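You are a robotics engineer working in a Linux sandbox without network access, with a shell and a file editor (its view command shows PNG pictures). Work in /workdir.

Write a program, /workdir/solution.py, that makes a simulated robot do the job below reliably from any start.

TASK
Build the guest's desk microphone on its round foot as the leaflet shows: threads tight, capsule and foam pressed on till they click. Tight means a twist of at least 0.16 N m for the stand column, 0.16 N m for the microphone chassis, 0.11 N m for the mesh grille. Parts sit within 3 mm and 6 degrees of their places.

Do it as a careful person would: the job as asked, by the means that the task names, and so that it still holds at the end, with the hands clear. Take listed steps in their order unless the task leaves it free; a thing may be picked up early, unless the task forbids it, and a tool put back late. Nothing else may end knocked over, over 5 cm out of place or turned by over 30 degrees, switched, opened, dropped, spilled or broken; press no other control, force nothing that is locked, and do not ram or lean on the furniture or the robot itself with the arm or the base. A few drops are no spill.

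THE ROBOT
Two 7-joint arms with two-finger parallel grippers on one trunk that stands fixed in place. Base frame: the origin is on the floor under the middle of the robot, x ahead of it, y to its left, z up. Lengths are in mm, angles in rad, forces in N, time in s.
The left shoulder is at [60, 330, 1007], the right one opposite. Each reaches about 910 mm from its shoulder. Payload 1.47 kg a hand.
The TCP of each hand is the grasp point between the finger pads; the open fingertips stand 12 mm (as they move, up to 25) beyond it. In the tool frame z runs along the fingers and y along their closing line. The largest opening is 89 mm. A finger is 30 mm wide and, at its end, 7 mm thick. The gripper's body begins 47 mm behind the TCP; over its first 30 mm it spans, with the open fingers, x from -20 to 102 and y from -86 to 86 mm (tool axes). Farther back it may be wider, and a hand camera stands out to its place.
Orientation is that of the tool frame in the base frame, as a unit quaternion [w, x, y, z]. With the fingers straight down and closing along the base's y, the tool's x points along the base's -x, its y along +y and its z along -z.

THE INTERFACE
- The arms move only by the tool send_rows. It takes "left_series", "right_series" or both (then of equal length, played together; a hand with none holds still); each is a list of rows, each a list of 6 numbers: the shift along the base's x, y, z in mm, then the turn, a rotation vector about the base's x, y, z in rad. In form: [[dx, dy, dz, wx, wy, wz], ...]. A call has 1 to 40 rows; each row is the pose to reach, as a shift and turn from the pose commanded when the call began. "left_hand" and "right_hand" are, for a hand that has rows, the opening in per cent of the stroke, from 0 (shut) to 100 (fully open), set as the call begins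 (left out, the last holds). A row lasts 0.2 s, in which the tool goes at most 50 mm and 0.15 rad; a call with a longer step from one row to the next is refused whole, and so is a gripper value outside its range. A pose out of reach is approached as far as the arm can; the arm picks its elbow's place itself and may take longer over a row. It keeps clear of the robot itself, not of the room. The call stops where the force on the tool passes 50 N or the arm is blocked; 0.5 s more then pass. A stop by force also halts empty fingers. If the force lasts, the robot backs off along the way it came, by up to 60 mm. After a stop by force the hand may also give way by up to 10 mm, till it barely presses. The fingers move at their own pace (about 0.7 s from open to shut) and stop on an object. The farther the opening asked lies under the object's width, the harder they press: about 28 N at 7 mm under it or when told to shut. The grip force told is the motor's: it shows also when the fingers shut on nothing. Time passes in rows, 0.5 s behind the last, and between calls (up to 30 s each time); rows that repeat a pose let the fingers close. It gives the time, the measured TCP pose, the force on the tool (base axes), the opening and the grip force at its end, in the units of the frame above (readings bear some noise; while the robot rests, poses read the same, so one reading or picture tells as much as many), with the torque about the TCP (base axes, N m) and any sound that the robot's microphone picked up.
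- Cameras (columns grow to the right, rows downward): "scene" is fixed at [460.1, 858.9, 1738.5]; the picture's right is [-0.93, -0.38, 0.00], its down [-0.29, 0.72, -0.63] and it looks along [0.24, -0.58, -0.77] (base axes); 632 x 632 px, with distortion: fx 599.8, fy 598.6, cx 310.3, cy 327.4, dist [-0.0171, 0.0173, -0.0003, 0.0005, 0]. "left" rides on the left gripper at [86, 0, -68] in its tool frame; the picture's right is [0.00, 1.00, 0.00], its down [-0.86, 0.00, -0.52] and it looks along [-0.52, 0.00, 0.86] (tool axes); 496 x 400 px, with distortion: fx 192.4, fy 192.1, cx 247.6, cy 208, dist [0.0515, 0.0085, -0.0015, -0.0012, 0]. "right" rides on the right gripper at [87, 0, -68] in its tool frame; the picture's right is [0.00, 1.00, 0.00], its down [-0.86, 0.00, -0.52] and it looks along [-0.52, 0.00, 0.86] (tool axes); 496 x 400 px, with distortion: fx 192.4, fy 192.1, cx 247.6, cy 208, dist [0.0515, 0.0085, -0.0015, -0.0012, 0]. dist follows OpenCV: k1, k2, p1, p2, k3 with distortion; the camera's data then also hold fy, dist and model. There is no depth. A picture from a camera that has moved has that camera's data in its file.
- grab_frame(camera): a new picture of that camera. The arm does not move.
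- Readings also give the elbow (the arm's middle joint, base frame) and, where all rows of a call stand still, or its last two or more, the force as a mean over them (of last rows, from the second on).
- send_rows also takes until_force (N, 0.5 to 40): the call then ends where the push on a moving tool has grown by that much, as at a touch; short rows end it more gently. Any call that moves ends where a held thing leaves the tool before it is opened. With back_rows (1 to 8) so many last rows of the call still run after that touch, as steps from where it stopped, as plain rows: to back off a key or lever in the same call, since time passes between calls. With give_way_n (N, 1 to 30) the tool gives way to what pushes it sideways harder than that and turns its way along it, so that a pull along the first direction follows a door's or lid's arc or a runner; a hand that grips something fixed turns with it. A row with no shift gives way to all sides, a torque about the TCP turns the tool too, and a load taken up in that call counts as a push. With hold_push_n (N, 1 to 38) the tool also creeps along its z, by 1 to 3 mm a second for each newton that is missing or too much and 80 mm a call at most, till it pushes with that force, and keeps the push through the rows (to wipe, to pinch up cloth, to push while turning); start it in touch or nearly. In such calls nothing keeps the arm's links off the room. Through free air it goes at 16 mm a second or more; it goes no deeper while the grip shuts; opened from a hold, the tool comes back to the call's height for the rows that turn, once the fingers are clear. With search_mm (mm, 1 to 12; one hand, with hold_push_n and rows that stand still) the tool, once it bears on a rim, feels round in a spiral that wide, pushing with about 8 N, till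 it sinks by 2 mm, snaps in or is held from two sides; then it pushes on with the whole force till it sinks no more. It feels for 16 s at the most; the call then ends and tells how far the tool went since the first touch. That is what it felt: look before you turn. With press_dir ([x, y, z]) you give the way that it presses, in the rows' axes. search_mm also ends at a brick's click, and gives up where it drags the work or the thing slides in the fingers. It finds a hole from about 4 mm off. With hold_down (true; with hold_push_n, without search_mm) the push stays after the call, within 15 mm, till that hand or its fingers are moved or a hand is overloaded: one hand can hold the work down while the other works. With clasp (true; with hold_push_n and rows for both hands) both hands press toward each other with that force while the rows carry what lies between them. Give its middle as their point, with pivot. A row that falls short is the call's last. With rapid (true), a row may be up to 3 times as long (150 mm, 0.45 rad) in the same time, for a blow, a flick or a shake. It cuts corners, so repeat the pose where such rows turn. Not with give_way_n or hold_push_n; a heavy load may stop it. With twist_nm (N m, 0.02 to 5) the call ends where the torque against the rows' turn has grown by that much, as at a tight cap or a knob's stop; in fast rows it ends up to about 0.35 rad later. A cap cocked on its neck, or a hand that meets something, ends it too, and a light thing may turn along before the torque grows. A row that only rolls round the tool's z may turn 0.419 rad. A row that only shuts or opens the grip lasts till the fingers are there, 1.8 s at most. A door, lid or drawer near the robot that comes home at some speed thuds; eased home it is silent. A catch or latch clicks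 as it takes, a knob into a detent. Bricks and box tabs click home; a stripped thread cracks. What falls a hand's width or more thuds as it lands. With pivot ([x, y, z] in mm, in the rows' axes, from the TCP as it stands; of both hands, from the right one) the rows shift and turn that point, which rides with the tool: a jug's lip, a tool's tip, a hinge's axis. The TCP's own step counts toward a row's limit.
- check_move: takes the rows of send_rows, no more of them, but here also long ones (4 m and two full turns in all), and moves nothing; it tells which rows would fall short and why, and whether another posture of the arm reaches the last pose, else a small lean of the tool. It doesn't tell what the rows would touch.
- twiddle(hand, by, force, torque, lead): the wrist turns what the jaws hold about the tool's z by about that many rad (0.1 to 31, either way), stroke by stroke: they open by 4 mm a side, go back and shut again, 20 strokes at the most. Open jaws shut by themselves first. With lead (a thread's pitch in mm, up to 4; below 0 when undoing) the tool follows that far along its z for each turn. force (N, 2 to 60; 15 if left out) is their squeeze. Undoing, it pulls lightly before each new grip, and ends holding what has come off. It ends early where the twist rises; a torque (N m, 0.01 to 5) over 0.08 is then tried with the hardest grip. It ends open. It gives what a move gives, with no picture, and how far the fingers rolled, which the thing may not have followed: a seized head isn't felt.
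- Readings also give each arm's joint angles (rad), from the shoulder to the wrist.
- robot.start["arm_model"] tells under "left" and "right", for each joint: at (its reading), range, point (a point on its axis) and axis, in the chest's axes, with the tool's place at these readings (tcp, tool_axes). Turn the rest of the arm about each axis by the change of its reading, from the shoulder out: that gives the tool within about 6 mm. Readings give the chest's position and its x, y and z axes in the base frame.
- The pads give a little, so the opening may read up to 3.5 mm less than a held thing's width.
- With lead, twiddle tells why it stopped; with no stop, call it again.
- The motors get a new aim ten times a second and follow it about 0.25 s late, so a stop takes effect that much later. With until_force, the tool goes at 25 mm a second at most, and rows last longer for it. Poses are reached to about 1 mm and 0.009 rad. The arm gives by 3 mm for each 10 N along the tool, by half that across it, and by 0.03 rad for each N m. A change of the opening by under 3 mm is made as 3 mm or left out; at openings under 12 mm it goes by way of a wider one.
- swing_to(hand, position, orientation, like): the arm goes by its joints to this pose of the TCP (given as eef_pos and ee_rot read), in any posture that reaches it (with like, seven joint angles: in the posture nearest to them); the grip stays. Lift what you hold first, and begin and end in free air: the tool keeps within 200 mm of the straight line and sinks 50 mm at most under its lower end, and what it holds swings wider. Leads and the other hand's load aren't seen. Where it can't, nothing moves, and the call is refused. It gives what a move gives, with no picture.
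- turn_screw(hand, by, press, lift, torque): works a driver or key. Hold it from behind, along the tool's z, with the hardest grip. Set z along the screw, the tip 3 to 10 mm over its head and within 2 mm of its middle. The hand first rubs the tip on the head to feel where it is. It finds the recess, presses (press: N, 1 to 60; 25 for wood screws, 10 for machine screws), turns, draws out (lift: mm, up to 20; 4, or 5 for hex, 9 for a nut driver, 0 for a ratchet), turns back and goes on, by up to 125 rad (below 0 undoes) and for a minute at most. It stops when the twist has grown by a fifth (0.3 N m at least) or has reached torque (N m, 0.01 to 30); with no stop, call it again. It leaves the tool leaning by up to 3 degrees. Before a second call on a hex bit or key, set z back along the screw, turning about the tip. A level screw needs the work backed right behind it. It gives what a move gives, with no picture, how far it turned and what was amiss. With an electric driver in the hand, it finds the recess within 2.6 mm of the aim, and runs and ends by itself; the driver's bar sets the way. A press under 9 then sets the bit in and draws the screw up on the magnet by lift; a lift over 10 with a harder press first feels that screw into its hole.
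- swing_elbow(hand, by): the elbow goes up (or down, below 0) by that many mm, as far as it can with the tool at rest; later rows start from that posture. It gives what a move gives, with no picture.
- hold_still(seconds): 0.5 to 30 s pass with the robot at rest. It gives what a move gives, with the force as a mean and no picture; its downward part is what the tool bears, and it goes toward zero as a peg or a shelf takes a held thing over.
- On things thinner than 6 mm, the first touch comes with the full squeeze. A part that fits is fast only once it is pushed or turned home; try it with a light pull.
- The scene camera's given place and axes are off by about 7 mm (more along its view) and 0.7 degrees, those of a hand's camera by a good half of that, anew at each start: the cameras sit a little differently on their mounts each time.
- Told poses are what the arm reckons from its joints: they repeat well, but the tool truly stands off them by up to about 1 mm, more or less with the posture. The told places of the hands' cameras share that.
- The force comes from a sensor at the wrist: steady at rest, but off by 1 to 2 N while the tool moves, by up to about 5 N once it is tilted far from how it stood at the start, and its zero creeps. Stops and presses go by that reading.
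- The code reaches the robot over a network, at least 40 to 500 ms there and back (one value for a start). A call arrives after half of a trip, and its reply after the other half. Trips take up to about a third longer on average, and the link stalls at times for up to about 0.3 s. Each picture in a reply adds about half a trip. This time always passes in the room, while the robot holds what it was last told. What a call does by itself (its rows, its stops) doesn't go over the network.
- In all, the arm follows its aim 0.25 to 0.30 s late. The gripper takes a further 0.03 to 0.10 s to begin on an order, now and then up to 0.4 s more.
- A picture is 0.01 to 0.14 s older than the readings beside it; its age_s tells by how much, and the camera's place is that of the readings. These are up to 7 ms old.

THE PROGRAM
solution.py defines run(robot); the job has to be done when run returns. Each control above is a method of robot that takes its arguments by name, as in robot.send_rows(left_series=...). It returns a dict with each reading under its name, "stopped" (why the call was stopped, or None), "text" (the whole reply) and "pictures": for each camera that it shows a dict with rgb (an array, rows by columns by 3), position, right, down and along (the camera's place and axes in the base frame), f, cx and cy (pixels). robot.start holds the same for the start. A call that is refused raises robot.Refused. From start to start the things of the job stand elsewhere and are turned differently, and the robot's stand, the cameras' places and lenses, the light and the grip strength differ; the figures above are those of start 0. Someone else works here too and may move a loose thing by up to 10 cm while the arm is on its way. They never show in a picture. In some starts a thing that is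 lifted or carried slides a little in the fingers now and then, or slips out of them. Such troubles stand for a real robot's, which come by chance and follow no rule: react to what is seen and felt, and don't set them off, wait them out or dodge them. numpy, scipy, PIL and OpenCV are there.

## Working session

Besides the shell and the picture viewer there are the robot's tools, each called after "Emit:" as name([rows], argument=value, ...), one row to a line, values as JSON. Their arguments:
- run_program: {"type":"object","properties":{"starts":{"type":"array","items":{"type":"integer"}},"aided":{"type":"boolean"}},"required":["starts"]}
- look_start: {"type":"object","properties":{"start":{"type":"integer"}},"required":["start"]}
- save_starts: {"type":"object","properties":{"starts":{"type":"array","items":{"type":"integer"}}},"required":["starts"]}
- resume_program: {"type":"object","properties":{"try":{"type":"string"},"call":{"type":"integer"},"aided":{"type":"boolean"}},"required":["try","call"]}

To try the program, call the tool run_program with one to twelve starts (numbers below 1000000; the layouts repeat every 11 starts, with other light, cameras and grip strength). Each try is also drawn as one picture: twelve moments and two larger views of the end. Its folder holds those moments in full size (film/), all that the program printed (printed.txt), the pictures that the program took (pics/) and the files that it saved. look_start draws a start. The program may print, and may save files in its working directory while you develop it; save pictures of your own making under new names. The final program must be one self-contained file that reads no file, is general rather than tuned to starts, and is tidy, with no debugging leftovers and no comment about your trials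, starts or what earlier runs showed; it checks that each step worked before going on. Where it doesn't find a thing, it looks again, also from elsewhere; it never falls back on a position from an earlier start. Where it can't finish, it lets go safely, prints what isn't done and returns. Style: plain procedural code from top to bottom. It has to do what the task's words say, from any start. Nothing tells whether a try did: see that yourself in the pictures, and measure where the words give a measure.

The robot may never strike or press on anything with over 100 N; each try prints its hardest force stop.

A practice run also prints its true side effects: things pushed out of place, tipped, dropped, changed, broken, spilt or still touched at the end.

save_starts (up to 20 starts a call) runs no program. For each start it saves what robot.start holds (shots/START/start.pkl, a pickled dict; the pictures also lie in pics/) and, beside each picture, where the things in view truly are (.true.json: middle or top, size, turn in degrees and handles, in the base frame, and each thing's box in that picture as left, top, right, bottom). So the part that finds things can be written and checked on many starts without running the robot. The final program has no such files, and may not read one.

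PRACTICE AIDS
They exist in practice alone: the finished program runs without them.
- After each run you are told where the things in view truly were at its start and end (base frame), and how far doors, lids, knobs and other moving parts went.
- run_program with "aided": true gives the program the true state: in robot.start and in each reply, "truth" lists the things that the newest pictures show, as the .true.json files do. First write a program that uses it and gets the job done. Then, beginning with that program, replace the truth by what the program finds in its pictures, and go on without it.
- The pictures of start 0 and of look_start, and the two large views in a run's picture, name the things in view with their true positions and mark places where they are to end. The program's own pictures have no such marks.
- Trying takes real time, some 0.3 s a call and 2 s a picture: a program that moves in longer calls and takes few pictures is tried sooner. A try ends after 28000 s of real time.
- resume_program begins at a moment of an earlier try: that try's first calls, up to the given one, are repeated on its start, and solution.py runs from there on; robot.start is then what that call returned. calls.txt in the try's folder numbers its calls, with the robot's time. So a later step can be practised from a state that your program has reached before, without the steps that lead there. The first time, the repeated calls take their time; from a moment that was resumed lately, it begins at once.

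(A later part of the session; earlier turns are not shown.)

```bash
cd /workdir; cat src/v.py src/f.py
```

```text
# Seeing

def picture(hand):
    view = dict(state['robot'].grab_frame(camera=hand)['pictures'][hand])
    view.update(hand=hand, tcp=tcp(hand), axes=axes(hand), width=width(hand))
    return prepare(view)


def prepare(view):
    view['smooth'] = cv2.GaussianBlur(np.float32(view['rgb']), (0, 0), .8)
    slope = np.stack([cv2.Scharr(view['smooth'], -1, *d, scale=1 / 32) for d in ((1, 0), (0, 1))], -1)
    size = np.linalg.norm(slope, axis=-1)
    slope = np.take_along_axis(slope, size.argmax(-1)[..., None, None], 2)[:, :, 0]
    view['slope'] = slope / (size.max(-1)[..., None] + 3)
    half, tip = view['width'] / 2, fingertip(view['width'])
    view['fingers'] = [block((-24, -54, -100), (24, 54, -45))]
    for side in (1, -1):
        view['fingers'] += [block((-16, side * (half - 1), -47), (16, side * (half + 15), tip + 1)),
                            block((-20, side * (half + 5), -80), (20, side * (half + 50), -12))]
    return view


def camera(view):
    """The camera's axes (as rows) and place, with the measured error of its mount taken out."""
    error = state['mount'][view['hand']]
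    told = np.array([view['right'], view['down'], view['along']], float)
    return turned(error[3:]) @ told, view['position'] + error[:3] @ told


def project(view, points):
    turn, place = camera(view)
    x, y, depth = np.moveaxis((points - place) @ turn.T, -1, 0)
    x, y = np.where(depth > 5, [x, y] / np.maximum(depth, 5), 3).clip(-3, 3)
    k1, k2, p1, p2, k3 = view['dist']
    r = x * x + y * y
    gain = 1 + r * (k1 + r * (k2 + r * k3))
    gain = np.where(r < 4, gain, 3)
    u = x * gain + 2 * p1 * x * y + p2 * (r + 2 * x * x)
    v = y * gain + p1 * (r + 2 * y * y) + 2 * p2 * x * y
    return np.stack([u * view['f'] + view['cx'], v * view['fy'] + view['cy']], -1)


def sample(image, pixels):
    flat = np.float32(pixels).reshape(-1, 2)
    grid = np.resize(flat, (len(flat) // 1000 + 1, 1000, 2))
    values = cv2.remap(image, grid, None, cv2.INTER_LINEAR).reshape(-1, *image.shape[2:])
    return values[:len(flat)].reshape(pixels.shape[:-1] + image.shape[2:])


def hidden(solids, points, eye):
    """Which points the solids hide from the eye."""
    blocked = np.zeros(len(points), bool)
    for solid in solids:
        start = (points - solid['at']) @ solid['turn']
        ray = (eye - points) @ solid['turn'] + 1e-9
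        cuts = np.sort([(solid['low'] + .3 - start) / ray, (solid['high'] - .3 - start) / ray], 0)
        enter, leave = cuts[0].max(1).clip(0), cuts[1].min(1).clip(None, 1)
        hit = enter < leave
        if 'radii' in solid:
            nearest = -(start * ray)[:, :2].sum(1) / (ray[:, :2] ** 2).sum(1)
            radii = [np.linalg.norm((start + ray * t[:, None])[:, :2], axis=1) for t in (nearest.clip(enter, leave), enter, leave)]
            hit &= (radii[0] < min(solid['radii']) - .3) & (np.maximum(radii[1], radii[2]) > solid['bore'] + .3)
        blocked |= hit
    return blocked


def outline(solids, eye, spacing=2.):
    """Points on the edges and contours that the eye sees, with their directions."""
    points, ways, circles = [], [], set()
    for solid in solids:
        low, high, lines, curves = solid['low'], solid['high'], [], []
        if 'radii' in solid:
            (below, above), bore = solid['radii'], solid['bore']
            for radius, level in (below, low[2]), (above, high[2]), (bore, low[2]), (bore, high[2]):
                if (radius, level + solid['at'][2]) in circles:
                    continue
                circles.add((radius, level + solid['at'][2]))
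                angle = np.linspace(0, 2 * np.pi, int(2 * np.pi * radius / spacing), endpoint=False)
                c, s, zero = np.cos(angle), np.sin(angle), 0 * angle
                curves.append((np.c_[radius * c, radius * s, zero + level], np.c_[-s, c, zero]))
            x, y, z = (eye - solid['at']) @ solid['turn']
            cosine = (below + (above - below) * (z - low[2]) / (high[2] - low[2])) / (np.hypot(x, y) + 1e-9)
            for angle in np.arctan2(y, x) + np.arccos(cosine) * np.array([1, -1]) if abs(cosine) < 1 else ():
                out = np.array([np.cos(angle), np.sin(angle)])
                lines.append((np.r_[below * out, low[2]], np.r_[above * out, high[2]]))
        else:
            corners = [np.where([k & 1, k & 2, k & 4], high, low) for k in range(8)]
            lines = [(corners[k], corners[k | bit]) for k in range(8) for bit in (1, 2, 4) if not k & bit]
        for a, b in lines:
            length = np.linalg.norm(b - a)
            steps = np.arange(spacing / 2, length, spacing)[:, None]
            curves.append((a + (b - a) * steps / length, (b - a) / length + 0 * steps))
        points += [p @ solid['turn'].T + solid['at'] for p, _ in curves]
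        ways += [w @ solid['turn'].T for _, w in curves]
    points, ways = np.vstack(points), np.vstack(ways)
    seen = ~hidden(solids, points, eye)
    return points[seen], ways[seen]


def in_sight(view, points, others=()):
    eye, pixels = camera(view)[1], project(view, points)
    seen = ((pixels > 4) & (pixels < np.array(view['rgb'].shape[1::-1]) - 5)).all(-1)
    for solids, (turn, origin) in [(view['fingers'], (view['axes'], view['tcp'])), *others]:
        seen &= ~hidden(solids, (points - origin) @ turn, (eye - origin) @ turn)
    return seen


def edges(view, solids, place, others=()):
    """The visible edge points of a thing in its own axes, and the normals of their pictures."""
    turn, origin = place
    eye = (camera(view)[1] - origin) @ turn
    points, ways = outline(solids, eye, np.linalg.norm(eye) / 100)
    seen = in_sight(view, points @ turn.T + origin, others)
    points, ways = points[seen], ways[seen]
    along = project(view, (points + ways * .5) @ turn.T + origin) - project(view, points @ turn.T + origin)
    return points, along[:, ::-1] * [1, -1] / (np.linalg.norm(along, axis=1, keepdims=True) + 1e-9)


def support(view, solids, place, shifts, others=()):
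    """For each shift of the thing, the sum of the picture's agreement with its edges; and the number of edge points."""
    points, normals = edges(view, solids, place, others)
    slope = sample(view['slope'], project(view, points @ place[0].T + place[1] + shifts[:, None]))
    agreement = np.abs((slope * normals).sum(-1)) - np.abs(slope[..., 0] * normals[:, 1] - slope[..., 1] * normals[:, 0])
    return agreement.sum(-1), len(points)


def nearest_edges(view, pixels, normals, reach):
    """The strongest edge on each normal, as an offset in pixels and a weight."""
    steps = np.arange(-reach - 1, reach + 1.1, .5)
    profile = sample(view['smooth'], pixels[:, None] + normals[:, None] * steps[:, None])
    rise = np.linalg.norm(profile[:, 2:] - profile[:, :-2], axis=-1)
    rise = cv2.blur(rise, (3, 1))
    peaks = (rise[:, 1:-1] >= rise[:, :-2]) & (rise[:, 1:-1] > rise[:, 2:])
    best = (rise[:, 1:-1] * peaks * np.exp(-.5 * (steps[2:-2] / reach) ** 2)).argmax(1)
    a, b, c = (rise[np.arange(len(best)), best + k] for k in range(3))
    offset = steps[best + 2] + (.25 * (c - a) / (2 * b - a - c + 1e-6)).clip(-.5, .5)
    return offset, peaks.any(1) * b ** 2 / (b ** 2 + 100)


def normal_equations(view, solids, place, reach, others=()):
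    """Least squares of one picture's edges for the thing's place and the camera's mount."""
    points, normals = edges(view, solids, place, others)
    if len(points) < 5:
        return np.zeros((12, 12)), np.zeros(12)
    pixels = project(view, points @ place[0].T + place[1])
    offset, weight = nearest_edges(view, pixels, normals, reach)
    slopes, mount = [], state['mount'][view['hand']]
    for change in np.diag([.1, .1, .1, .001, .001, .001] * 2):
        turn, origin = shifted(place, change[:3], change[3:6])
        state['mount'][view['hand']] = mount + change[6:]
        slopes.append(((project(view, points @ turn.T + origin) - pixels) * normals).sum(1) / change.sum())
    state['mount'][view['hand']] = mount
    slopes = np.array(slopes)
    weight = weight / (1 + (offset / (.35 * reach)) ** 2)
    return slopes * weight @ slopes.T, slopes * weight @ offset


def refine(views, solids, place, freedom, others=(), reaches=(3, 3, 2, 2, 1.5, 1.5)):
    """Fits a thing's edges to the pictures; freedom is how far it may shift and turn in its own axes."""
    stiffness, total = 1 / np.maximum(freedom, 1e-6) ** 2, np.zeros(6)
    for reach in reaches:
        sums = [normal_equations(view, solids, place, reach, others) for view in views]
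        change = np.linalg.solve(sum(s[0][:6, :6] for s in sums) + np.diag(stiffness), sum(s[1][:6] for s in sums) - stiffness * total)
        place, total = shifted(place, change[:3], change[3:]), total + change
    return place


def agreement(views, solids, place, others=(), shifts=np.zeros((1, 3))):
    sums = [support(view, solids, place, shifts, others) for view in views]
    return sum(s[0] for s in sums) / (sum(s[1] for s in sums) + 10)


def level_grid(span_x, span_y, step):
    x, y = np.mgrid[-(span_x // step):span_x // step + 1, -(span_y // step):span_y // step + 1] * step
    return np.c_[x.ravel(), y.ravel(), np.zeros(x.size)]


def fit_mount(views, solids, place, others=()):
    """Finds how the camera sits on its hand, and the foot's place, from pictures of the foot at several poses."""
    hand = views[0]['hand']
    state['mount'][hand] = np.zeros(6)
    shifts = np.vstack([level_grid(21, 21, 1.5) + z * UP for z in np.arange(-12, 12.1, 2)])
    seen = [shifts[np.hstack([agreement([view], solids, place, others, some) for some in np.split(shifts, 13)]).argmax()] for view in views]
    rows = [np.c_[np.eye(3)[:, :2], -camera(view)[0].T] for view in views]
    rough = np.linalg.lstsq(np.vstack(rows), np.hstack(seen), rcond=None)[0]
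    place, total = (place[0], place[1] + np.r_[rough[:2], 0]), np.r_[np.zeros(6), rough[2:], np.zeros(3)]
    stiffness = 1 / np.array([50, 50, .1, 1e-6, 1e-6, .3, 3, 3, 3, .004, .004, .004]) ** 2
    for reach in (3, 3, 2, 2, 2, 1.5, 1.5, 1.5):
        state['mount'][hand] = total[6:]
        sums = [normal_equations(view, solids, place, reach, others) for view in views]
        change = np.linalg.solve(sum(s[0] for s in sums) + np.diag(stiffness), sum(s[1] for s in sums) - stiffness * total)
        place, total = shifted(place, change[:3], change[3:6]), total + change
    state['mount'][hand] = total[6:]
    return place


# Finding

def filling(solids, count=70):
    """Points spread evenly through the solids."""
    points = []
    for solid in solids:
        reach = max(solid.get('radii', [1e3]))
        low, high = np.maximum(solid['low'], [-reach, -reach, -1e3]), np.minimum(solid['high'], [reach, reach, 1e3])
        inner = np.random.default_rng(0).uniform(low, high, (int(np.prod(high - low) ** .67) + 5, 3))
        if 'radii' in solid:
            radius = np.hypot(inner[:, 0], inner[:, 1])
            inner = inner[(radius < reach) & (radius >= solid['bore'])]
        points.append(inner @ solid['turn'].T + solid['at'])
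    points = np.vstack(points)
    return points[np.linspace(0, len(points) - 1, count).astype(int)]


# The piece of each thing that has its look; hues as middle, spread and least saturation; the turn after which
# a part that is not round looks the same.
LOOK = dict(SHAPE, cube=[drum(26, 33, 36, bore=14)], capsule=SHAPE['capsule'][1:], screen=[drum(4, 24, 46), drum(1, 46, 100)])
FILLING = {name: filling(solids) for name, solids in LOOK.items()}
HUE = dict(ring=(20, 11, .5), cube=(172, 18, .25), board=(135, 28, .25), sleeve=(221, 14, .45), capsule=(48, 13, .3), foam=(0, 10, .55))
PERIOD = dict(cube=np.pi / 2, mount=np.pi / 2, chassis=np.pi, board=np.pi, screen=np.pi)


def likeness(view, name):
    """For each pixel, from 0 to 1, whether it has the look of that thing."""
    if name not in view:
        rgb = view['smooth'] / state['white'][view['hand']]
        grey = rgb.mean(-1) / np.percentile(rgb.mean(-1), 92)
        hue, saturation, _ = cv2.split(cv2.cvtColor(np.float32(rgb), cv2.COLOR_RGB2HSV))
        if name in HUE:
            middle, spread, least = HUE[name]
            like = (np.abs(wrap(hue - middle, 360)) < spread) & (saturation > least)
        elif name == 'tray':
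            like = (grey > .7) & (saturation < .2)
        elif name == 'mount':
            like = ((.55 - grey) * 5) * (saturation < .35)
        elif name == 'screen':
            like = (cv2.morphologyEx(grey, cv2.MORPH_BLACKHAT, np.ones((17, 17))) * 5 - .2) * (saturation < .35) * (grey < .55)
        elif name == 'grille':
            pits = cv2.morphologyEx(grey, cv2.MORPH_BLACKHAT, np.ones((7, 7)))
            like = cv2.blur(np.float32((pits > .05) & (saturation < .2)), (7, 7)) * 3
        else:
            soft = cv2.GaussianBlur(rgb, (0, 0), 1.2)
            warmth = 1.5 * (soft @ [1, 1, -2]) / (soft.sum(-1) + 50)
            like = ((warmth - .008) * 50) * (saturation < .22) * (grey > .3)
        view[name] = np.float32(like).clip(0, 1)
    return view[name]


def coverage(views, name, place, others=(), shifts=np.zeros((1, 3))):
    """For each shift of the thing, how much of it lies on pixels that have its look."""
    points, total, count = FILLING[name] @ place[0].T + place[1], np.zeros(len(shifts)), 3
    for view in views:
        seen = points[in_sight(view, points, others)]
        total, count = total + sample(likeness(view, name), project(view, seen + shifts[:, None])).sum(-1), count + len(seen)
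    return total / count


def best_place(views, name, places, shifts, others=()):
    scores = np.array([agreement(views, SHAPE[name], place, others, shifts) + .6 * coverage(views, name, place, others, shifts)
                       for place in places])
    which, where = np.unravel_index(scores.argmax(), scores.shape)
    return places[which][0], places[which][1] + shifts[where]


def fit_score(views, name, place, others=()):
    return agreement(views, SHAPE[name], place, others)[0] * coverage(views, name, place, others)[0]


def peaks(spots, heat, count):
    found, heat = [], heat.copy()
    least = max(.5 * heat.max(), .05)
    while len(found) < count and heat.max() > least:
        found.append(spots[heat.argmax()])
        heat[np.linalg.norm(spots - found[-1], axis=1) < 25] = -1
    return found


def find_tray(views, hand):
    """A tray is a light oblong with a darker desk all round it."""
    spots = level_grid(160, 200, 8) + [620, 300 * SIDE[hand], DESK + 4]
    border = np.array([(x, y, 0) for x in np.linspace(-1, 1, 9) for y in np.linspace(-1, 1, 7) if max(abs(x), abs(y)) == 1])
    best = (-np.inf, None)
    for yaw in np.radians(np.arange(-114, -65, 4)):
        inner, outer = ([sample(likeness(view, 'tray'), project(view, spots[:, None] + (border * size) @ turned((0, 0, yaw)).T))
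                         for view in views] for size in ((150, 100, 0), (170, 120, 0)))
        heat = np.mean(inner, (0, 2)) - np.mean(outer, (0, 2))
        if heat.max() > best[0]:
            best = (heat.max(), standing(*spots[heat.argmax(), :2], yaw, DESK))
    places = [shifted(best[1], z * UP, a * UP) for z in (-8, -4, 0, 4, 8) for a in (-.04, -.02, 0, .02, .04)]
    place = refine(views, SHAPE['tray'], best_place(views, 'tray', places, level_grid(10, 10, 2.5)), [5, 5, 5, 0, 0, .05])
    return place if best[0] > .25 else None


def floor_at(spot):
    for turn, origin in state['trays'].values():
        if (np.abs((spot - origin) @ turn)[:2] < (160, 110)).all():
            return TRAY
    return FOOT_TOP if state['foot'] and np.linalg.norm((state['foot'][1] - spot)[:2]) < 75 else DESK


def find_foot(views, middle, span):
    """The foot's place, looked for within span of the middle."""
    disc, shifts, place = SHAPE['foot'][:2], level_grid(span, span, 3), standing(*middle[:2], 0, DESK)
    shift = shifts[np.hstack([agreement(views, disc, place, (), some) for some in np.array_split(shifts, 10)]).argmax()]
    place = refine(views, disc, shifted(place, shift), [3, 3, 2, 0, 0, 0])
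    places = [shifted(place, turn=a * UP) for a in np.radians(np.arange(0, 360, 2))]
    place = max(places, key=lambda p: agreement(views, SHAPE['foot'][3:], p)[0]
                + np.mean([sample(likeness(view, 'mount'), project(view, p[1] + p[0] @ [60, 0, 32])) for view in views]))
    place = refine(views, SHAPE['foot'], place, [3, 3, 2, 0, 0, .1])
    return (place[0], np.r_[place[1][:2], DESK]) if agreement(views, SHAPE['foot'], place)[0] > .35 else None


def find_part(views, name, spots):
    """How well a standing part fits near these spots, and its best place there."""
    others = things(name)
    spots = np.c_[spots[:, :2], np.full(len(spots), TRAY)]
    for solids, place in things(name, 'foot'):
        spots = spots[np.min([distance(solids, place, spots + z * UP) for z in (5, 35)], 0) > 5]
    weights = [in_sight(view, spots + FILLING[name].mean(0), others) for view in views]
    heat = sum(weight * sample(likeness(view, name), project(view, spots[:, None] + FILLING[name][::2])).mean(-1)
               for view, weight in zip(views, weights)) / (np.sum(weights, 0) + .2)
    lean = .03 if name in ('board', 'screen') else 0
    best = (0., None)
    for spot in peaks(spots, heat, 3):
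        places = [shifted(standing(*spot[:2], yaw, floor_at(spot)), turn=(0, tilt, 0))
                  for yaw in np.arange(0, PERIOD.get(name, .1), .131) for tilt in ((-lean, 0, lean) if name == 'screen' else [0])]
        place = best_place(views, name, places, level_grid(12, 12, 2), others)
        place = best_place(views, name, [place], level_grid(5, 5, .7), others)
        place = refine(views, SHAPE[name], place, [2, 2, .3, lean, lean, .1 * (name in PERIOD)], others)
        best = max(best, (fit_score(views, name, place, others), place), key=lambda found: found[0])
    return best
```

```bash
cd /workdir; cat src/s.py
```

```text
# Getting ready

FINDING_ORDER = 'ring cube mount screen column foam sleeve capsule board grille chassis'.split()
SEEN = .1


def unfold(hand):
    """Raises the hand and brings the arm into its working posture."""
    x, y, z, yaw, _ = pose(hand)
    move(hand, [min(x, 430), y, max(z, 1060), yaw, 0], 89)
    turn = np.roll(Rotation.from_matrix(tool_axes(0, .35)).as_quat(), 1)
    state['reply'] = state['robot'].swing_to(hand=hand, position=[500., 370. * SIDE[hand], 1060.],
                                             orientation=turn.tolist(), like=[0, -.4, 0, 2., 0, 1.9, 0])


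def overview(hand, attempt):
    """Pictures of the hand's half of the desk from above, from other spots at each attempt."""
    views = []
    for x, y, pitch in (500, 380, .55), (400, 250, .75), (590, 270, .5), (560, 80, .55):
        move(hand, [x - 25 * attempt, (y + 30 * attempt) * SIDE[hand], 1035, 0, pitch], 89)
        views.append(picture(hand))
    return views


def map_parts(hand, views):
    """Finds the hand's parts on and round its tray, and tells whether it found them all."""
    turn, origin = state['trays'][hand]
    names = [name for name in FINDING_ORDER if PART[name]['hand'] == hand and name not in state['built']]
    for name in names:
        state['loose'][name] = None
        for spots in level_grid(156, 106, 4), level_grid(280, 200, 5):
            score, place = find_part(views, name, spots @ turn.T + origin)
            if score > SEEN:
                state['loose'][name] = place
                break
    return all(state['loose'][name] for name in names)


def survey(hand):
    """Finds the hand's tray, its parts and the foot."""
    for attempt in range(3):
        views = overview(hand, attempt)
        tray = find_tray(views, hand)
        if not tray:
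            continue
        floor = FILLING['tray'] @ tray[0].T + tray[1]
        white = np.median(np.vstack([sample(view['smooth'], project(view, floor[in_sight(view, floor)])) for view in views]), 0)
        state['white'][hand] = white / white.mean()
        state['mount'][hand][:3] += camera(views[0])[0] @ UP * (DESK - tray[1][2])
        state['trays'][hand] = (tray[0], np.r_[tray[1][:2], DESK])
        state['far'] = max(origin[0] for _, origin in state['trays'].values()) + 135
        state['foot'] = find_foot(views[2:], [660, 0], 180) or state['foot']
        if map_parts(hand, views) and state['foot']:
            return views
    raise Trouble('the foot, the %s tray or one of its parts is not to be seen' % hand)


def work_spot():
    """The spot straight in front of the foot at which both hands reach over the whole microphone."""
    spot = state['foot'][1][:2].copy()
    while not all(reachable(hand, [*spot, z, outward(hand, spot), 0]) for hand, z in (('left', 950), ('right', 1035))):
        spot[0] -= 2
    return spot


def draw_foot_near(hand):
    """Slides the bare foot into reach by its stud."""
    for _ in range(4):
        stud, yaw = state['foot'][1], outward(hand, state['foot'][1])
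        if stud[0] - work_spot()[0] < 7:
            return
        pitch = next((p for p in (0, .15, .3, .45) if reachable(hand, [*stud[:2], 840, yaw, p])), .6)
        hold = np.r_[stud + (36 + 12 * pitch) * UP - 12 * tool_axes(yaw, pitch)[:, 2], yaw, pitch]
        travel(hand, moved(hold, 45 * UP), 50)
        state['foot'] = find_foot([picture(hand)], stud, 110) or state['foot']
        shift = state['foot'][1] - stud
        if np.linalg.norm(shift) < 12:
            move(hand, [moved(hold, shift + 35 * UP), moved(hold, shift)], step=10, until_force=8)
            grip(hand, 0)
            start = tcp(hand)
            if width(hand) > 4:
                nudge(hand, [work_spot()[0] - state['foot'][1][0] - 4, 0, 0], 10)
            grip(hand, 50)
            state['foot'] = (state['foot'][0], state['foot'][1] + (tcp(hand) - start) * [1, 1, 0])
            nudge(hand, 45 * UP)
    raise Trouble('the foot did not come into reach')


def calibrate(hand):
    """Measures how the camera sits on the hand by looking at the bare foot from all round."""
    for _ in range(3):
        spot = state['foot'][1]
        above = np.r_[spot[:2], 960, outward(hand, spot), 0]
        travel(hand, above, 80)
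        views = [picture(hand)]
        state['foot'] = find_foot(views, spot, 110) or state['foot']
        if np.linalg.norm(state['foot'][1] - spot) > 20:
            draw_foot_near(hand)
            continue
        for shift, turn in (-130, 0), (0, 2.1), (0, -4.2), (120, 0):
            if shift:
                nudge(hand, shift * UP, 40)
            else:
                roll(hand, turn)
            views.append(picture(hand))
        place = fit_mount(views, SHAPE['foot'], state['foot'], things('foot'))
        if agreement(views, SHAPE['foot'], place, things('foot'))[0] > .5:
            state['foot'] = place
            return
    raise Trouble('the %s camera does not show the foot clearly' % hand)


# Picking up

def held_place(hand):
    turn, origin = state['held']['place']
    return axes(hand) @ turn, tcp(hand) + axes(hand) @ origin


def plan_grip(hand, name):
    """The gripping pose for a standing part that has most room and least tilt."""
    part, place, plans = PART[name], state['loose'][name], []
    yaws = np.arange(-3.2, 3.3, .2)
    if name in PERIOD:
        yaws = heading(place) + np.pi / 2 * (name == 'chassis') + PERIOD[name] * np.arange(-4, 5)
    for yaw in yaws:
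        for pitch in 0, .15, -.15, .3, -.3, .45:
            lean = tool_axes(yaw, pitch)[:, 2] + UP
            hold = np.r_[place[1] + place[0][:, 2] * (part['grip'] + 10 * abs(pitch)) - 12 * lean, yaw, pitch]
            top = moved(hold, 55 * UP)
            if reachable(hand, top):
                room = min(25, clearance([hold] + between(hold, top, 14, 1), hand_spheres(max(part['clear'], part['held'])), name))
                awkward = name in PERIOD and abs(yaw - outward(hand, state['foot'][1])) > 2.45
                plans.append((room - 3 * abs(yaw - pose(hand)[3]) - 60 * abs(pitch) - 8 * awkward, hold))
    if not plans:
        raise Trouble('it stands out of reach')
    return max(plans, key=lambda plan: plan[0])[1]


def approach(hand, name):
    """Looks at the part from beside and above it, until it is where it was thought to be; gives the gripping pose."""
    part = PART[name]
    rise = (part['height'] + 38 - part['grip']) * UP
    for _ in range(4):
        expected, hold = state['loose'][name], plan_grip(hand, name)
        sides = [moved(hold, rise + 25 * UP + tool_axes(hold[3]) @ [x, y, 0]) for x in (0, -30) for y in (40, -40)]
        aside = max(sides, key=lambda p: min(25, clearance([p], hand_spheres(part['clear']))) + 100 * reachable(hand, p))
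        views = []
        for goal in aside, moved(hold, rise):
            travel(hand, goal, part['clear'])
            views.append(picture(hand))
            score, place = find_part(views, name, level_grid(120, 120, 3) + expected[1])
            if score < SEEN:
                raise Trouble('it is no longer where it was seen')
            state['loose'][name] = place
            if np.linalg.norm(place[1] - expected[1]) > 12:
                break
        else:
            if name == 'board' or fit_score(views[1:], name, place, things(name)) > .6 * score:
                spin = wrap(heading(place) - heading(expected), PERIOD[name]) if name in PERIOD else 0
                return hold + np.r_[place[1] - expected[1] + (place[0] - expected[0])[:, 2] * part['grip'], spin, 0]
    raise Trouble('it does not stay in one place')


def settle(hand, spot, offset=(0, 0, 0)):
    """Brings a point of the tool over the spot, against the arm's stickiness."""
    for _ in range(4):
        error = (spot - tcp(hand) - axes(hand) @ offset) * [1, 1, 0]
        if np.linalg.norm(error) < .3:
            break
        nudge(hand, error)


def take_hold(hand, name, place):
    """Shuts the fingers on the part at this place. The mount is held from inside, and the foam lightly."""
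    part = PART[name]
    grip(hand, part['held'] if name in ('mount', 'foam') else 0)
    if not max(part['held'] - 4.5, 1) < width(hand) < part['held'] + 3:
        raise Trouble('the fingers did not close on it')
    spin = wrap(heading(place) - pose(hand)[3]) if name in PERIOD else 0
    if name != 'mount':
        spin -= wrap(spin, np.pi / 2)
    state['held'] = dict(name=name, hand=hand, source=pose(hand), place=(
        tool_axes(0, pose(hand)[4]).T @ turned(spin * UP), (place[1] - tcp(hand)) @ axes(hand) * [1, 0, 1]))
    state['loose'][name] = None


def look_at_held(hand, view):
    """Follows a part that has slid or turned in the fingers."""
    name, place, others = state['held']['name'], held_place(hand), things()
    slides = level_grid(4, 14, .5)[:, [0, 2, 1]] * [name != 'board', 0, 1]
    shifts, spins = slides @ axes(hand).T, (0, -.05, .05, -.1, .1) if name in PERIOD else [0]
    places = [shifted(place, turn=spin * UP) for spin in spins]
    scores = np.array([agreement([view], SHAPE[name], p, others, shifts) + .3 * coverage([view], name, p, others, shifts)
                       - np.abs(slides) @ [.02, 0, .004] - .2 * abs(spin) for p, spin in zip(places, spins)])
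    which, where = np.unravel_index(scores.argmax(), scores.shape)
    freedom = np.abs(place[0].T @ axes(hand)) @ [.3 * (name != 'board'), .2 * (name == 'mount'), 3]
    turn, origin = refine([view], SHAPE[name], (places[which][0], place[1] + shifts[where]),
                          [*freedom, 0, 0, .03 * (name in PERIOD)], others, (2, 1.5, 1.5))
    state['held']['place'] = axes(hand).T @ turn, (origin - tcp(hand)) @ axes(hand)


def pick_up(hand, name):
    hold = approach(hand, name)
    move(hand, np.r_[hold[:2], tcp(hand)[2] - 8, hold[3:]])
    if move(hand, hold, step=5, until_force=6) and tcp(hand)[2] > hold[2] + 3:
        raise Trouble('the fingers met something on the way down')
    settle(hand, hold[:3])
    take_hold(hand, name, state['loose'][name])
    nudge(hand, 48 * UP, 10)


# Fitting

THREAD_TWIST = dict(column=.28, chassis=.27, grille=.18)
THREAD_TURN = 6 * np.pi
# Tightening the chassis carries it, and the mount under it, this far beyond whole turns.
LEAD = dict(mount=.07, chassis=.32)


def look_at_work(views, *occluders):
    """Finds the foot anew, with what is fixed on it."""
    rigid = [name for name in state['built'] if name in ('ring', 'column', 'chassis', 'capsule', 'grille')]
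    solids = SHAPE['foot'] + [dict(solid, at=solid['at'] + (PART[name]['seat'] - DESK) * UP) for name in rigid for solid in SHAPE[name]]
    others = things('foot', *rigid) + list(occluders)
    for shifts in level_grid(5, 5, 1), level_grid(110, 110, 2.5):
        shift = shifts[agreement(views, solids, state['foot'], others, shifts).argmax()]
        place = refine(views, solids, (state['foot'][0], state['foot'][1] + shift), [2, 2, 0, 0, 0, .01], others)
        if agreement(views, solids, place, others)[0] > .3:
            state['foot'] = place
            return
    raise Trouble('the foot is not to be seen')


def placing_pose(hand, level):
    """The pose that holds the part over its seat, rightly turned, with its underside at this level."""
    name, (turn, origin), (yaw, pitch) = state['held']['name'], state['held']['place'], pose(hand)[3:]
    target, pitch = seat(name), np.arctan2(turn[0, 2], -turn[2, 2])
    ahead = outward(hand, target[1])
    if name in PERIOD:
        wanted = heading(target) + LEAD.get(name, 0) + state['rails'] * (name == 'board')
        yaw += wrap(wanted - heading(held_place(hand)), PERIOD[name])
        yaw -= PERIOD[name] * np.sign(yaw - ahead) * (abs(yaw - ahead) > 2.6)
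    else:
        yaw = ahead + np.clip(yaw - ahead, -1, 1 if abs(pitch) > .05 else 2.4)
    return np.r_[np.r_[target[1][:2], level] - tool_axes(yaw, pitch) @ origin, yaw, pitch]


def bring_over(hand, name):
    """Carries the part over its seat and lines it up by what the camera shows of both."""
    level = max(PART[name]['mouth'], 884 * ('mount' in state['built'])) + 16
    travel(hand, placing_pose(hand, level))
    for _ in range(3):
        view = picture(hand)
        look_at_held(hand, view)
        look_at_work([view], (SHAPE[name], held_place(hand)))
        goal = placing_pose(hand, level)
        near = np.linalg.norm(goal[:2] - tcp(hand)[:2]) < 4
        move(hand, goal, step=20)
        if near:
            break


def lower(hand, name):
    """Lowers the part until it rests; where it meets a rim, feels round for the way in."""
    part, spot = PART[name], seat(name)[1]
    probes = [(0, 0, 0)] * 2 + [(r * np.cos(a), r * np.sin(a), 0) for r, count in ((1.1, 6), (2.3, 10))
                                for a in pose(hand)[3] + np.arange(count) * (np.pi + 2 * np.pi / count * (count % 4 == 0))]
    move(hand, placing_pose(hand, part['mouth'] + 4), step=5, until_force=4)
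    for probe in probes:
        settle(hand, spot + probe, state['held']['place'][1])
        for level, step in (part['touch'] + 6, 4), (part['touch'] - 5 * (name != 'board'), 1.5):
            depth = held_place(hand)[1][2] - level
            if depth > 0 and nudge(hand, -depth * UP, step, until_force=4):
                break
        if held_place(hand)[1][2] > part['entered'] and name != 'screen' and not any(probe):
            look_at_held(hand, picture(hand))
        if held_place(hand)[1][2] <= part['entered']:
            return
        nudge(hand, 5 * UP)
    raise Trouble('it does not go into its place')


def let_go(hand):
    name, state['held'] = state['held']['name'], None
    grip(hand, PART[name]['clear'])


def regrip(hand, name, back):
    """Takes a new grip on a part that sits on its thread, with the wrist turned back."""
    state['held'] = None
    grip(hand, PART[name]['held'] + 14)
    roll(hand, back)
    settle(hand, seat(name)[1])
    grip(hand, 0)
    if abs(width(hand) - PART[name]['held']) > 4:
        raise Trouble('the fingers lost it on the thread')


def twist(hand, count=1):
    """The torque with which the work resists a clockwise turn."""
    readings = [state['reply'][hand + '_torque'][2]]
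    readings += [send(hand, [np.zeros(6)])[hand + '_torque'][2] for _ in range(count - 1)]
    return np.mean(readings)


def screw_down(hand, name):
    """Runs the part down its thread in long strokes, then tightens it in small steps."""
    ahead = outward(hand, seat(name)[1])
    if abs(pose(hand)[4]) > .03:
        let_go(hand)
        move(hand, np.r_[seat(name)[1][:2], PART[name]['touch'] + PART[name]['grip'], pose(hand)[3], 0])
        regrip(hand, name, 0)

    def room(needed):
        """Makes room for the wrist to turn on; the chassis can be gripped anew only after half a turn."""
        if pose(hand)[3] - needed < ahead - 2.6:
            regrip(hand, name, np.pi if name == 'chassis' else ahead + 2.4 - pose(hand)[3])
        return pose(hand)[3] - ahead + 2.6

    left = THREAD_TURN - .25
    while left > .05:
        stroke = min(left, room(min(left, 1)))
        if roll(hand, -stroke, .17 * stroke, twist_nm=.2):
            break
        left -= stroke
    room(1)
    grip(hand, PART[name]['held'] + 10)
    zero = twist(hand, 4)
    grip(hand, 0)
    for _ in range(150):
        felt = twist(hand) - zero
        if felt > THREAD_TWIST[name] - .03 and twist(hand, 3) - zero > THREAD_TWIST[name]:
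            grip(hand, PART[name]['clear'])
            return
        room(.1)
        roll(hand, -.08 if felt < .06 else -.025)
    raise Trouble('the thread does not tighten')


def press(hand, limit):
    """Presses straight down, a little harder each time, until it clicks."""
    zero, depth = state['reply'][hand + '_ft_force'][2], 0
    while not state['clicked'] and depth < 30 and state['reply'][hand + '_ft_force'][2] - zero < limit:
        nudge(hand, -2 * UP, 1)
        depth += 2
    nudge(hand, max(0, state['reply'][hand + '_ft_force'][2] - zero) / 1.5 * UP)


def rise_from(hand, name):
    """Takes the empty fingers up over the work."""
    top = max(PART[n]['seat'] + PART[n]['height'] for n in state['built'] + [name])
    nudge(hand, max(10, top + 36 - tcp(hand)[2]) * UP)


def seen_in_seat(hand, name):
    """How far over its seat the part is seen, and how far turned from it."""
    views, others = [picture(hand)], things(name)
    look_at_work(views, (SHAPE[name], seat(name)))
    places = [shifted(seat(name), turn=spin * UP) for spin in (np.arange(-.4, .41, .05) if name in PERIOD else [0])]
    place = best_place(views, name, places, np.outer(np.arange(-1, 25), UP), others)
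    place = refine(views, SHAPE[name], place, [.5, .5, 2, 0, 0, .05 * (name in PERIOD)], others)
    return place[1][2] - PART[name]['seat'], wrap(heading(place) - heading(seat(name))), fit_score(views, name, place, others)


def fit_part(hand, name):
    pick_up(hand, name)
    bring_over(hand, name)
    state['clicked'] = False
    lower(hand, name)
    if name in THREAD_TWIST:
        screw_down(hand, name)
        if name == 'chassis':
            state['rails'] = wrap(pose(hand)[3] + np.pi / 2 - heading(state['foot']), np.pi)
    else:
        if name == 'capsule':
            press(hand, 32)
        let_go(hand)
    rise_from(hand, name)
    if name in ('capsule', 'foam') and not state['clicked']:
        grip(hand, 12)
        nudge(hand, -25 * UP, 2, until_force=3)
        press(hand, 32)
        rise_from(hand, name)
        if not state['clicked']:
            raise Trouble('it did not click')
    seen_in_seat(hand, name)


# The pop screen

SCREEN_PITCH = .65


def pick_up_screen(hand):
    """Pinches the top of the disc, so that the screen hangs straight."""
    for _ in range(3):
        expected, views = state['loose']['screen'], []
        for x, y, z, yaw, pitch in (-100, 110, 230, -.6, .7), (-110, 15, 245, 0, SCREEN_PITCH):
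            travel(hand, np.r_[expected[1] + [x, y, z], yaw, pitch], 60)
            views.append(picture(hand))
        score, place = find_part(views, 'screen', level_grid(120, 120, 3) + expected[1])
        if score < SEEN:
            raise Trouble('it is no longer where it was seen')
        state['loose']['screen'] = place
        if np.linalg.norm(place[1] - expected[1]) < 15:
            break
    yaw = wrap(heading(place) + np.pi / 2, np.pi)
    along = tool_axes(yaw, SCREEN_PITCH)[:, 2]
    hold = np.r_[place[1] + 190 * (.7 * UP + .3 * place[0][:, 2]) - 31 * along, yaw, SCREEN_PITCH]
    move(hand, moved(hold, -50 * along), PART['screen']['clear'])
    if move(hand, hold, step=5, until_force=5):
        raise Trouble('the fingers met something on the way down')
    take_hold(hand, 'screen', place)
    nudge(hand, 55 * UP, 5)


def look_at_plug(hand, other):
    """The holding hand cannot see the plug, so the other one looks at it and at the socket from two sides."""
    views, place = [], held_place(hand)
    state['loose']['screen'] = place
    for yaw in sorted((.95, 2.15), key=lambda a: abs(a - pose(other)[3])):
        travel(other, np.r_[seat('screen')[1] + turned(yaw * UP) @ [-125, 0, 55], yaw, .7], 89)
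        views.append(picture(other))
    state['loose']['screen'] = None
    look_at_work(views, (SHAPE['screen'], place))
    disc = place[1] + 200 * place[0][:, 2]
    shifts = np.vstack([level_grid(20, 20, 1) + z * UP for z in range(-9, 10)])
    plug = place[1] + shifts[agreement(views, SHAPE['screen'][:2], place, things(), shifts).argmax()]
    swing = turned(np.cross(place[0][:, 2], disc - plug) / 200)
    turn, origin = refine(views, SHAPE['screen'], (swing @ place[0], plug), [2, 2, 2, .01, .01, .02], things())
    state['held']['place'] = axes(hand).T @ turn, (origin - tcp(hand)) @ axes(hand)


def fit_screen(hand, other):
    pick_up_screen(hand)
    goal, turn = placing_pose(hand, PART['screen']['mouth'] + 17), state['foot'][0]
    move(hand, [moved(goal, turn @ shift) for shift in ((-115, 88, 0), (-20, 88, 0), (12, 60, 0), (6, 0, 0))], step=15)
    for _ in range(3):
        look_at_plug(hand, other)
        goal = placing_pose(hand, PART['screen']['mouth'] + 10)
        near = np.linalg.norm((held_place(hand)[1] - seat('screen')[1])[:2]) < 3
        move(hand, goal, step=5)
        if near:
            break
    lower(hand, 'screen')
    let_go(hand)
    nudge(hand, -60 * axes(hand)[:, 2])
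    seen_in_seat(other, 'screen')


# The whole job

def push_foot_back(home):
    """Slides the finished microphone back to where the foot stood, with two fingertips on its rim."""
    spot = state['foot'][1]
    hand = 'right' if spot[1] > -10 else 'left'
    behind = np.r_[spot + [-112, 0, 29], -np.pi * SIDE[hand], -.35]
    travel(hand, moved(behind, [-30, 0, 40]), 60)
    move(hand, behind, step=10)
    nudge(hand, [home[0] - spot[0] + 22, 0, 0], 5, until_force=30)
    nudge(hand, [-40, 0, 10])
    withdraw(hand)


def recover(hand, name):
    """Puts back what is still held, and looks over the desk anew."""
    if state['held']:
        source = state['held']['source']
        nudge(hand, max(0, PART[name]['mouth'] + 16 - held_place(hand)[1][2]) * UP)
        travel(hand, moved(source, 48 * UP))
        move(hand, moved(source, -5 * UP), step=4, until_force=4)
    state['held'] = None
    grip(hand, PART[name]['clear'])
    nudge(hand, 60 * UP)
    withdraw(hand)
    for attempt in range(3):
        if map_parts(hand, overview(hand, attempt)):
            return
    raise Trouble('the %s is not to be seen standing' % name)


def build():
    for hand in SIDE:
        unfold(hand)
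    views = {'left': survey('left')}
    withdraw('left')
    views['right'] = survey('right')
    home = state['foot'][1]
    draw_foot_near('right')
    calibrate('right')
    withdraw('right')
    calibrate('left')
    for hand in SIDE:
        map_parts(hand, views[hand])
    working = 'left'
    for name, part in PART.items():
        if part['hand'] != working:
            withdraw(working)
            working = part['hand']
        for attempt in range(5):
            try:
                if name == 'screen':
                    fit_screen('left', 'right')
                else:
                    fit_part(working, name)
                state['built'].append(name)
                break
            except Trouble as trouble:
                print('The %s: %s.' % (name, trouble))
                recover(working, name)
        else:
            raise Trouble('the %s could not be fitted' % name)
    for hand in SIDE:
        withdraw(hand)
    if home[0] - state['foot'][1][0] > 15:
        push_foot_back(home)


def run(robot):
    state.update(robot=robot, reply=robot.start, foot=None, trays={}, loose={}, built=[], held=None, far=2000., rails=0.,
                 clicked=False, mount={hand: np.zeros(6) for hand in SIDE}, white={hand: np.ones(3) for hand in SIDE})
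    try:
        build()
        print('The microphone is built.')
    except (Trouble, robot.Refused) as trouble:
        print('Stopped: %s. Not fitted: %s.' % (trouble, ', '.join(name for name in PART if name not in state['built']) or 'nothing'))
```

```bash
cd /workdir; cat src/d.py; cat w/dv.py w/lib.py
```

```text
# ---- debug wrapper (not part of the final program)
import pickle, time, copy, traceback, sys
np.set_printoptions(precision=1, suppress=True, linewidth=250)
SH, TR, LOG, SNAP, NC = [], {}, [], {}, [0]
HELP = True
def _log(*a): LOG.append('%4d %5.0f ' % (NC[0], state['reply']['time_s']) + ' '.join(str(round(x, 2)) if isinstance(x, float) else str(x) for x in a))
def _truth(r):
    for t in r.get('truth') or []:
        n = t['name'].split()[-1]; TR['foam' if n == 'windscreen' else n] = t
def _st(): return copy.deepcopy({k: v for k, v in state.items() if k not in ('robot', 'reply')})
def _t(n):
    if n not in TR or 'foot' not in TR: return ''
    t, f = TR[n], TR['foot']
    return '<%s %d %d z%d y%d t%d>' % (n, t['centre'][0] - f['centre'][0] * (n != 'foot'), t['centre'][1] - f['centre'][1] * (n != 'foot'), t['foot_top_z'][0], t['yaw'], t['tilt'])
def _err(n, pl):
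    if pl is None or n not in TR: return np.full(4, np.nan)
    t = TR[n]; c = pl[1] + pl[0][:, 2] * (PART[n]['height'] / 2 if n in PART else 22)
    return np.r_[c - t['centre'], np.degrees(wrap(heading(pl) - np.radians(t['yaw']), PERIOD.get(n, 2 * np.pi))) if n in PERIOD or n == 'foot' else 0]
class Proxy:
    def __init__(self, robot): self.r, self.start, self.Refused = robot, robot.start, robot.Refused; _truth(robot.start)
    def __getattr__(self, k):
        def call(**kw):
            r = getattr(self.r, k)(**kw); NC[0] += 1; _truth(r)
            if k != 'grab_frame':
                h = kw.get('hand') or ('left' if 'left_series' in kw else 'right')
                ex = [l[:100] for l in r['text'].split('\n') if not l.startswith(('time_s', 'left_', 'right_', 'chest', 'left joints', 'right joints'))]
                names = [f.name for f in traceback.extract_stack()[:-1] if f.name not in ('w', 'send', 'run', 'build', '<module>')][-3:]
                n = state['held']['name'] if state['held'] else state.get('doing')
                _log('   .', '/'.join(names), h[0], len(kw.get(h + '_series', [])), np.array(r[h + '_eef_pos']), 'F', np.array(r[h + '_ft_force']), r[h + '_torque'][2], 'w', r[h + '_grip_width'], 'q', np.array(r[h + '_joint angles'][4:]), _t(n), ex or '')
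            return r
        return call
def _wrap(name, after=None, before=None):
    f = globals()[name]
    def w(*a, **k):
        if before: before(*a)
        r = f(*a, **k)
        o = after(r, *a) if after else None
        return r if o is None else o
    globals()[name] = w
def _pic(v, h):
    p = {k: x for k, x in v.items() if k not in ('smooth', 'slope', 'fingers')}; p['rgb'] = cv2.imencode('.png', p['rgb'])[1]
    names = [f.name for f in traceback.extract_stack()[:-1] if f.name not in ('w', '_pic')]
    SH.append(dict(p, tag=names[-1], call=NC[0], truth=dict(TR), state=_st())); v['n'] = len(SH) - 1
def _fp(r, views, n, spots):
    e = _err(n, r[1]); bad = not np.linalg.norm(e[:3]) < (12 if len(views) > 2 else 3) or abs(e[3]) > 6 or r[0] < SEEN
    _log('find', n, [v['n'] for v in views], float(r[0]), e, 'BAD' if bad and n in TR else '')
    if bad and HELP and n in TR and TR[n]['tilt'] < 5: return 1., standing(*TR[n]['centre'][:2], np.radians(TR[n]['yaw']), TR[n]['foot_top_z'][0])
def _begin(h, n='screen'):
    n = n if n in PART else 'screen'; state['doing'] = n; SNAP[NC[0]] = _st(); _log('=====', n)
_wrap('picture', _pic); _wrap('find_part', _fp)
_wrap('find_foot', lambda r, v, *a: _log('foot', [x['n'] for x in v], _err('foot', r)))
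_wrap('calibrate', lambda r, h: _log('cal', h, state['mount'][h][:3], _err('foot', state['foot']), _t('foot')))
_wrap('look_at_work', lambda r, v, *a: _log('work', [x['n'] for x in v], state['foot'][1], _err('foot', state['foot'])))
_wrap('take_hold', lambda r, h, n, p: _log('hold', n, width(h), pose(h)[3:], state['held']['place'][1], _err(n, held_place(h))))
_wrap('look_at_held', lambda r, h, v: _log('held', v['n'], state['held']['place'][1], _err(state['held']['name'], held_place(h))))
_wrap('look_at_plug', lambda r, h, o: _log('plug', state['held']['place'][1], held_place(h)[1] - seat('screen')[1], held_place(h)[0][:2, 2] * 57.3, _err('screen', held_place(h))))
_wrap('lower', lambda r, h, n: _log('lowered', held_place(h)[1] - seat(n)[1], _t(n), state['clicked']))
_wrap('seen_in_seat', lambda r, h, n: _log('seated', len(SH) - 1, np.array(r) * [1, 57.3, 100], _t(n), state['clicked']))
_wrap('fit_part', None, _begin); _wrap('fit_screen', None, _begin)
_wrap('recover', None, lambda h, n: _log('TROUBLE', n, sys.exc_info()[1], _t(n)))
_run = run
def run(robot):
    try: _run(Proxy(robot))
    except Exception: LOG.append(traceback.format_exc()); print('crash')
    finally:
        _log('end', *[_t(n) for n in ['foot', *PART]], 'cpu', round(time.process_time()))
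        pickle.dump(SH, open('shots.pkl', 'wb')); pickle.dump(SNAP, open('snap.pkl', 'wb')); open('log.txt', 'w').write('\n'.join(LOG) + '\n')
from lib import *
import sys, time, copy
np.set_printoptions(precision=2,suppress=True,linewidth=200)
for f in ('m','v','f','s'): exec(open(f'/workdir/src/{f}.py').read())
OLD=['015_start24']+[f'016_start{i}' for i in (22,23,25,26,27,28,29,30,31,32)]
def runs(*pre): return [os.path.basename(d) for p in pre for d in sorted(glob.glob(f'/workdir/runs/{p}*')) if os.path.exists(d+'/shots.pkl')]
def reset(): state.update(mount={h:np.zeros(6) for h in SIDE},white={h:np.ones(3) for h in SIDE},trays={},foot=None,loose={},built=[],held=None,far=2000.)
reset()
def use(p): state.update(copy.deepcopy(p['state'])); return prepare(p)
def tplace(p,n):
    t=p['truth'][n]; return standing(*t['centre'][:2],np.radians(t['yaw']),t['foot_top_z'][0])
def err(p,n,pl):
    if pl is None or n not in p['truth']: return np.full(4,np.nan)
    t=p['truth'][n]; c=pl[1]+pl[0][:,2]*(PART[n]['height']/2 if n in PART else 22)
    return np.r_[c-t['centre'],np.degrees(wrap(heading(pl)-np.radians(t['yaw']),PERIOD.get(n,2*np.pi))) if n in PERIOD or n=='foot' else 0]
def draw(p,items,half=60,s=3,c=None):
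    P=[project(p,edges(p,SHAPE[n] if isinstance(n,str) else n,pl)[0]@pl[0].T+pl[1]) for n,pl in items if pl]
    if c is None: c=((P[0].min(0)+P[0].max(0))/2) if len(P[0]) else np.array([248,200])
    M=np.array([[s,0,-(c[0]-half)*s],[0,s,-(c[1]-half)*s]],float)
    im=cv2.warpAffine(p['rgb'],M,(int(2*half*s),int(2*half*s)),flags=cv2.INTER_CUBIC)
    for q in np.vstack(P):
        u,v=np.round(M@[*q,1]).astype(int)
        if 0<=u<im.shape[1] and 0<=v<im.shape[0]: im[v:v+2,u:u+2]=(255,0,255)
    return im
import numpy as np, cv2, pickle, json, glob, os
from scipy.spatial.transform import Rotation as Rot
def K(p): return np.array([[p['f'],0,p['cx']],[0,p.get('fy',p['f']),p['cy']],[0,0,1.]])
def Rc(p): return np.array([p['right'],p['down'],p['along']],float)
def proj(p,X):
    X=np.atleast_2d(np.asarray(X,float)); c=(X-np.asarray(p['position']))@Rc(p).T
    x=c[:,0]/c[:,2]; y=c[:,1]/c[:,2]; k1,k2,p1,p2,k3=p['dist']; r=x*x+y*y
    s=1+k1*r+k2*r*r+k3*r**3
    u=x*s+2*p1*x*y+p2*(r+2*x*x); v=y*s+p1*(r+2*y*y)+2*p2*x*y
    return np.c_[u*p['f']+p['cx'],v*p['fy']+p['cy']]
def ray(p,uv):
    uv=np.asarray(uv,float).reshape(-1,1,2)
    n=cv2.undistortPointsIter(uv,K(p),np.asarray(p['dist'],float),None,None,(3,50,1e-9)).reshape(-1,2)
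    d=np.c_[n,np.ones(len(n))]@Rc(p); return d/np.linalg.norm(d,axis=1,keepdims=True)
def onz(p,uv,z):
    d=ray(p,uv); o=np.asarray(p['position'],float); return o+d*((z-o[2])/d[:,2])[:,None]
def tri(obs):
    A=np.zeros((3,3));b=np.zeros(3)
    for p,uv in obs:
        d=ray(p,uv)[0]; M=np.eye(3)-np.outer(d,d); A+=M; b+=M@np.asarray(p['position'])
    return np.linalg.solve(A,b)
def start(i): return pickle.load(open(f'/workdir/shots/{i}/start.pkl','rb'))
def loadpic(f):
    p=json.load(open(f[:-4]+'.json')); p['rgb']=cv2.imread(f)[:,:,::-1].copy()
    for k in ('position','right','down','along','dist'): p[k]=np.array(p[k],float)
    return p
def shots(run):
    S=pickle.load(open(glob.glob(f'/workdir/runs/{run}*/shots.pkl')[0] if '/' not in run else run,'rb'))
    for p in S: p['rgb']=cv2.imdecode(p['rgb'],1)
    return S
def sheet(ims,n=3,f='/workdir/w/a.png',s=1.0):
    ims=[cv2.resize(i[:,:,::-1],None,fx=s,fy=s,interpolation=cv2.INTER_CUBIC) for i in ims]
    n=min(n,len(ims))
    while len(ims)%n: ims.append(ims[0]*0)
    cv2.imwrite(f,np.vstack([np.hstack(ims[i:i+n]) for i in range(0,len(ims),n)]))
```

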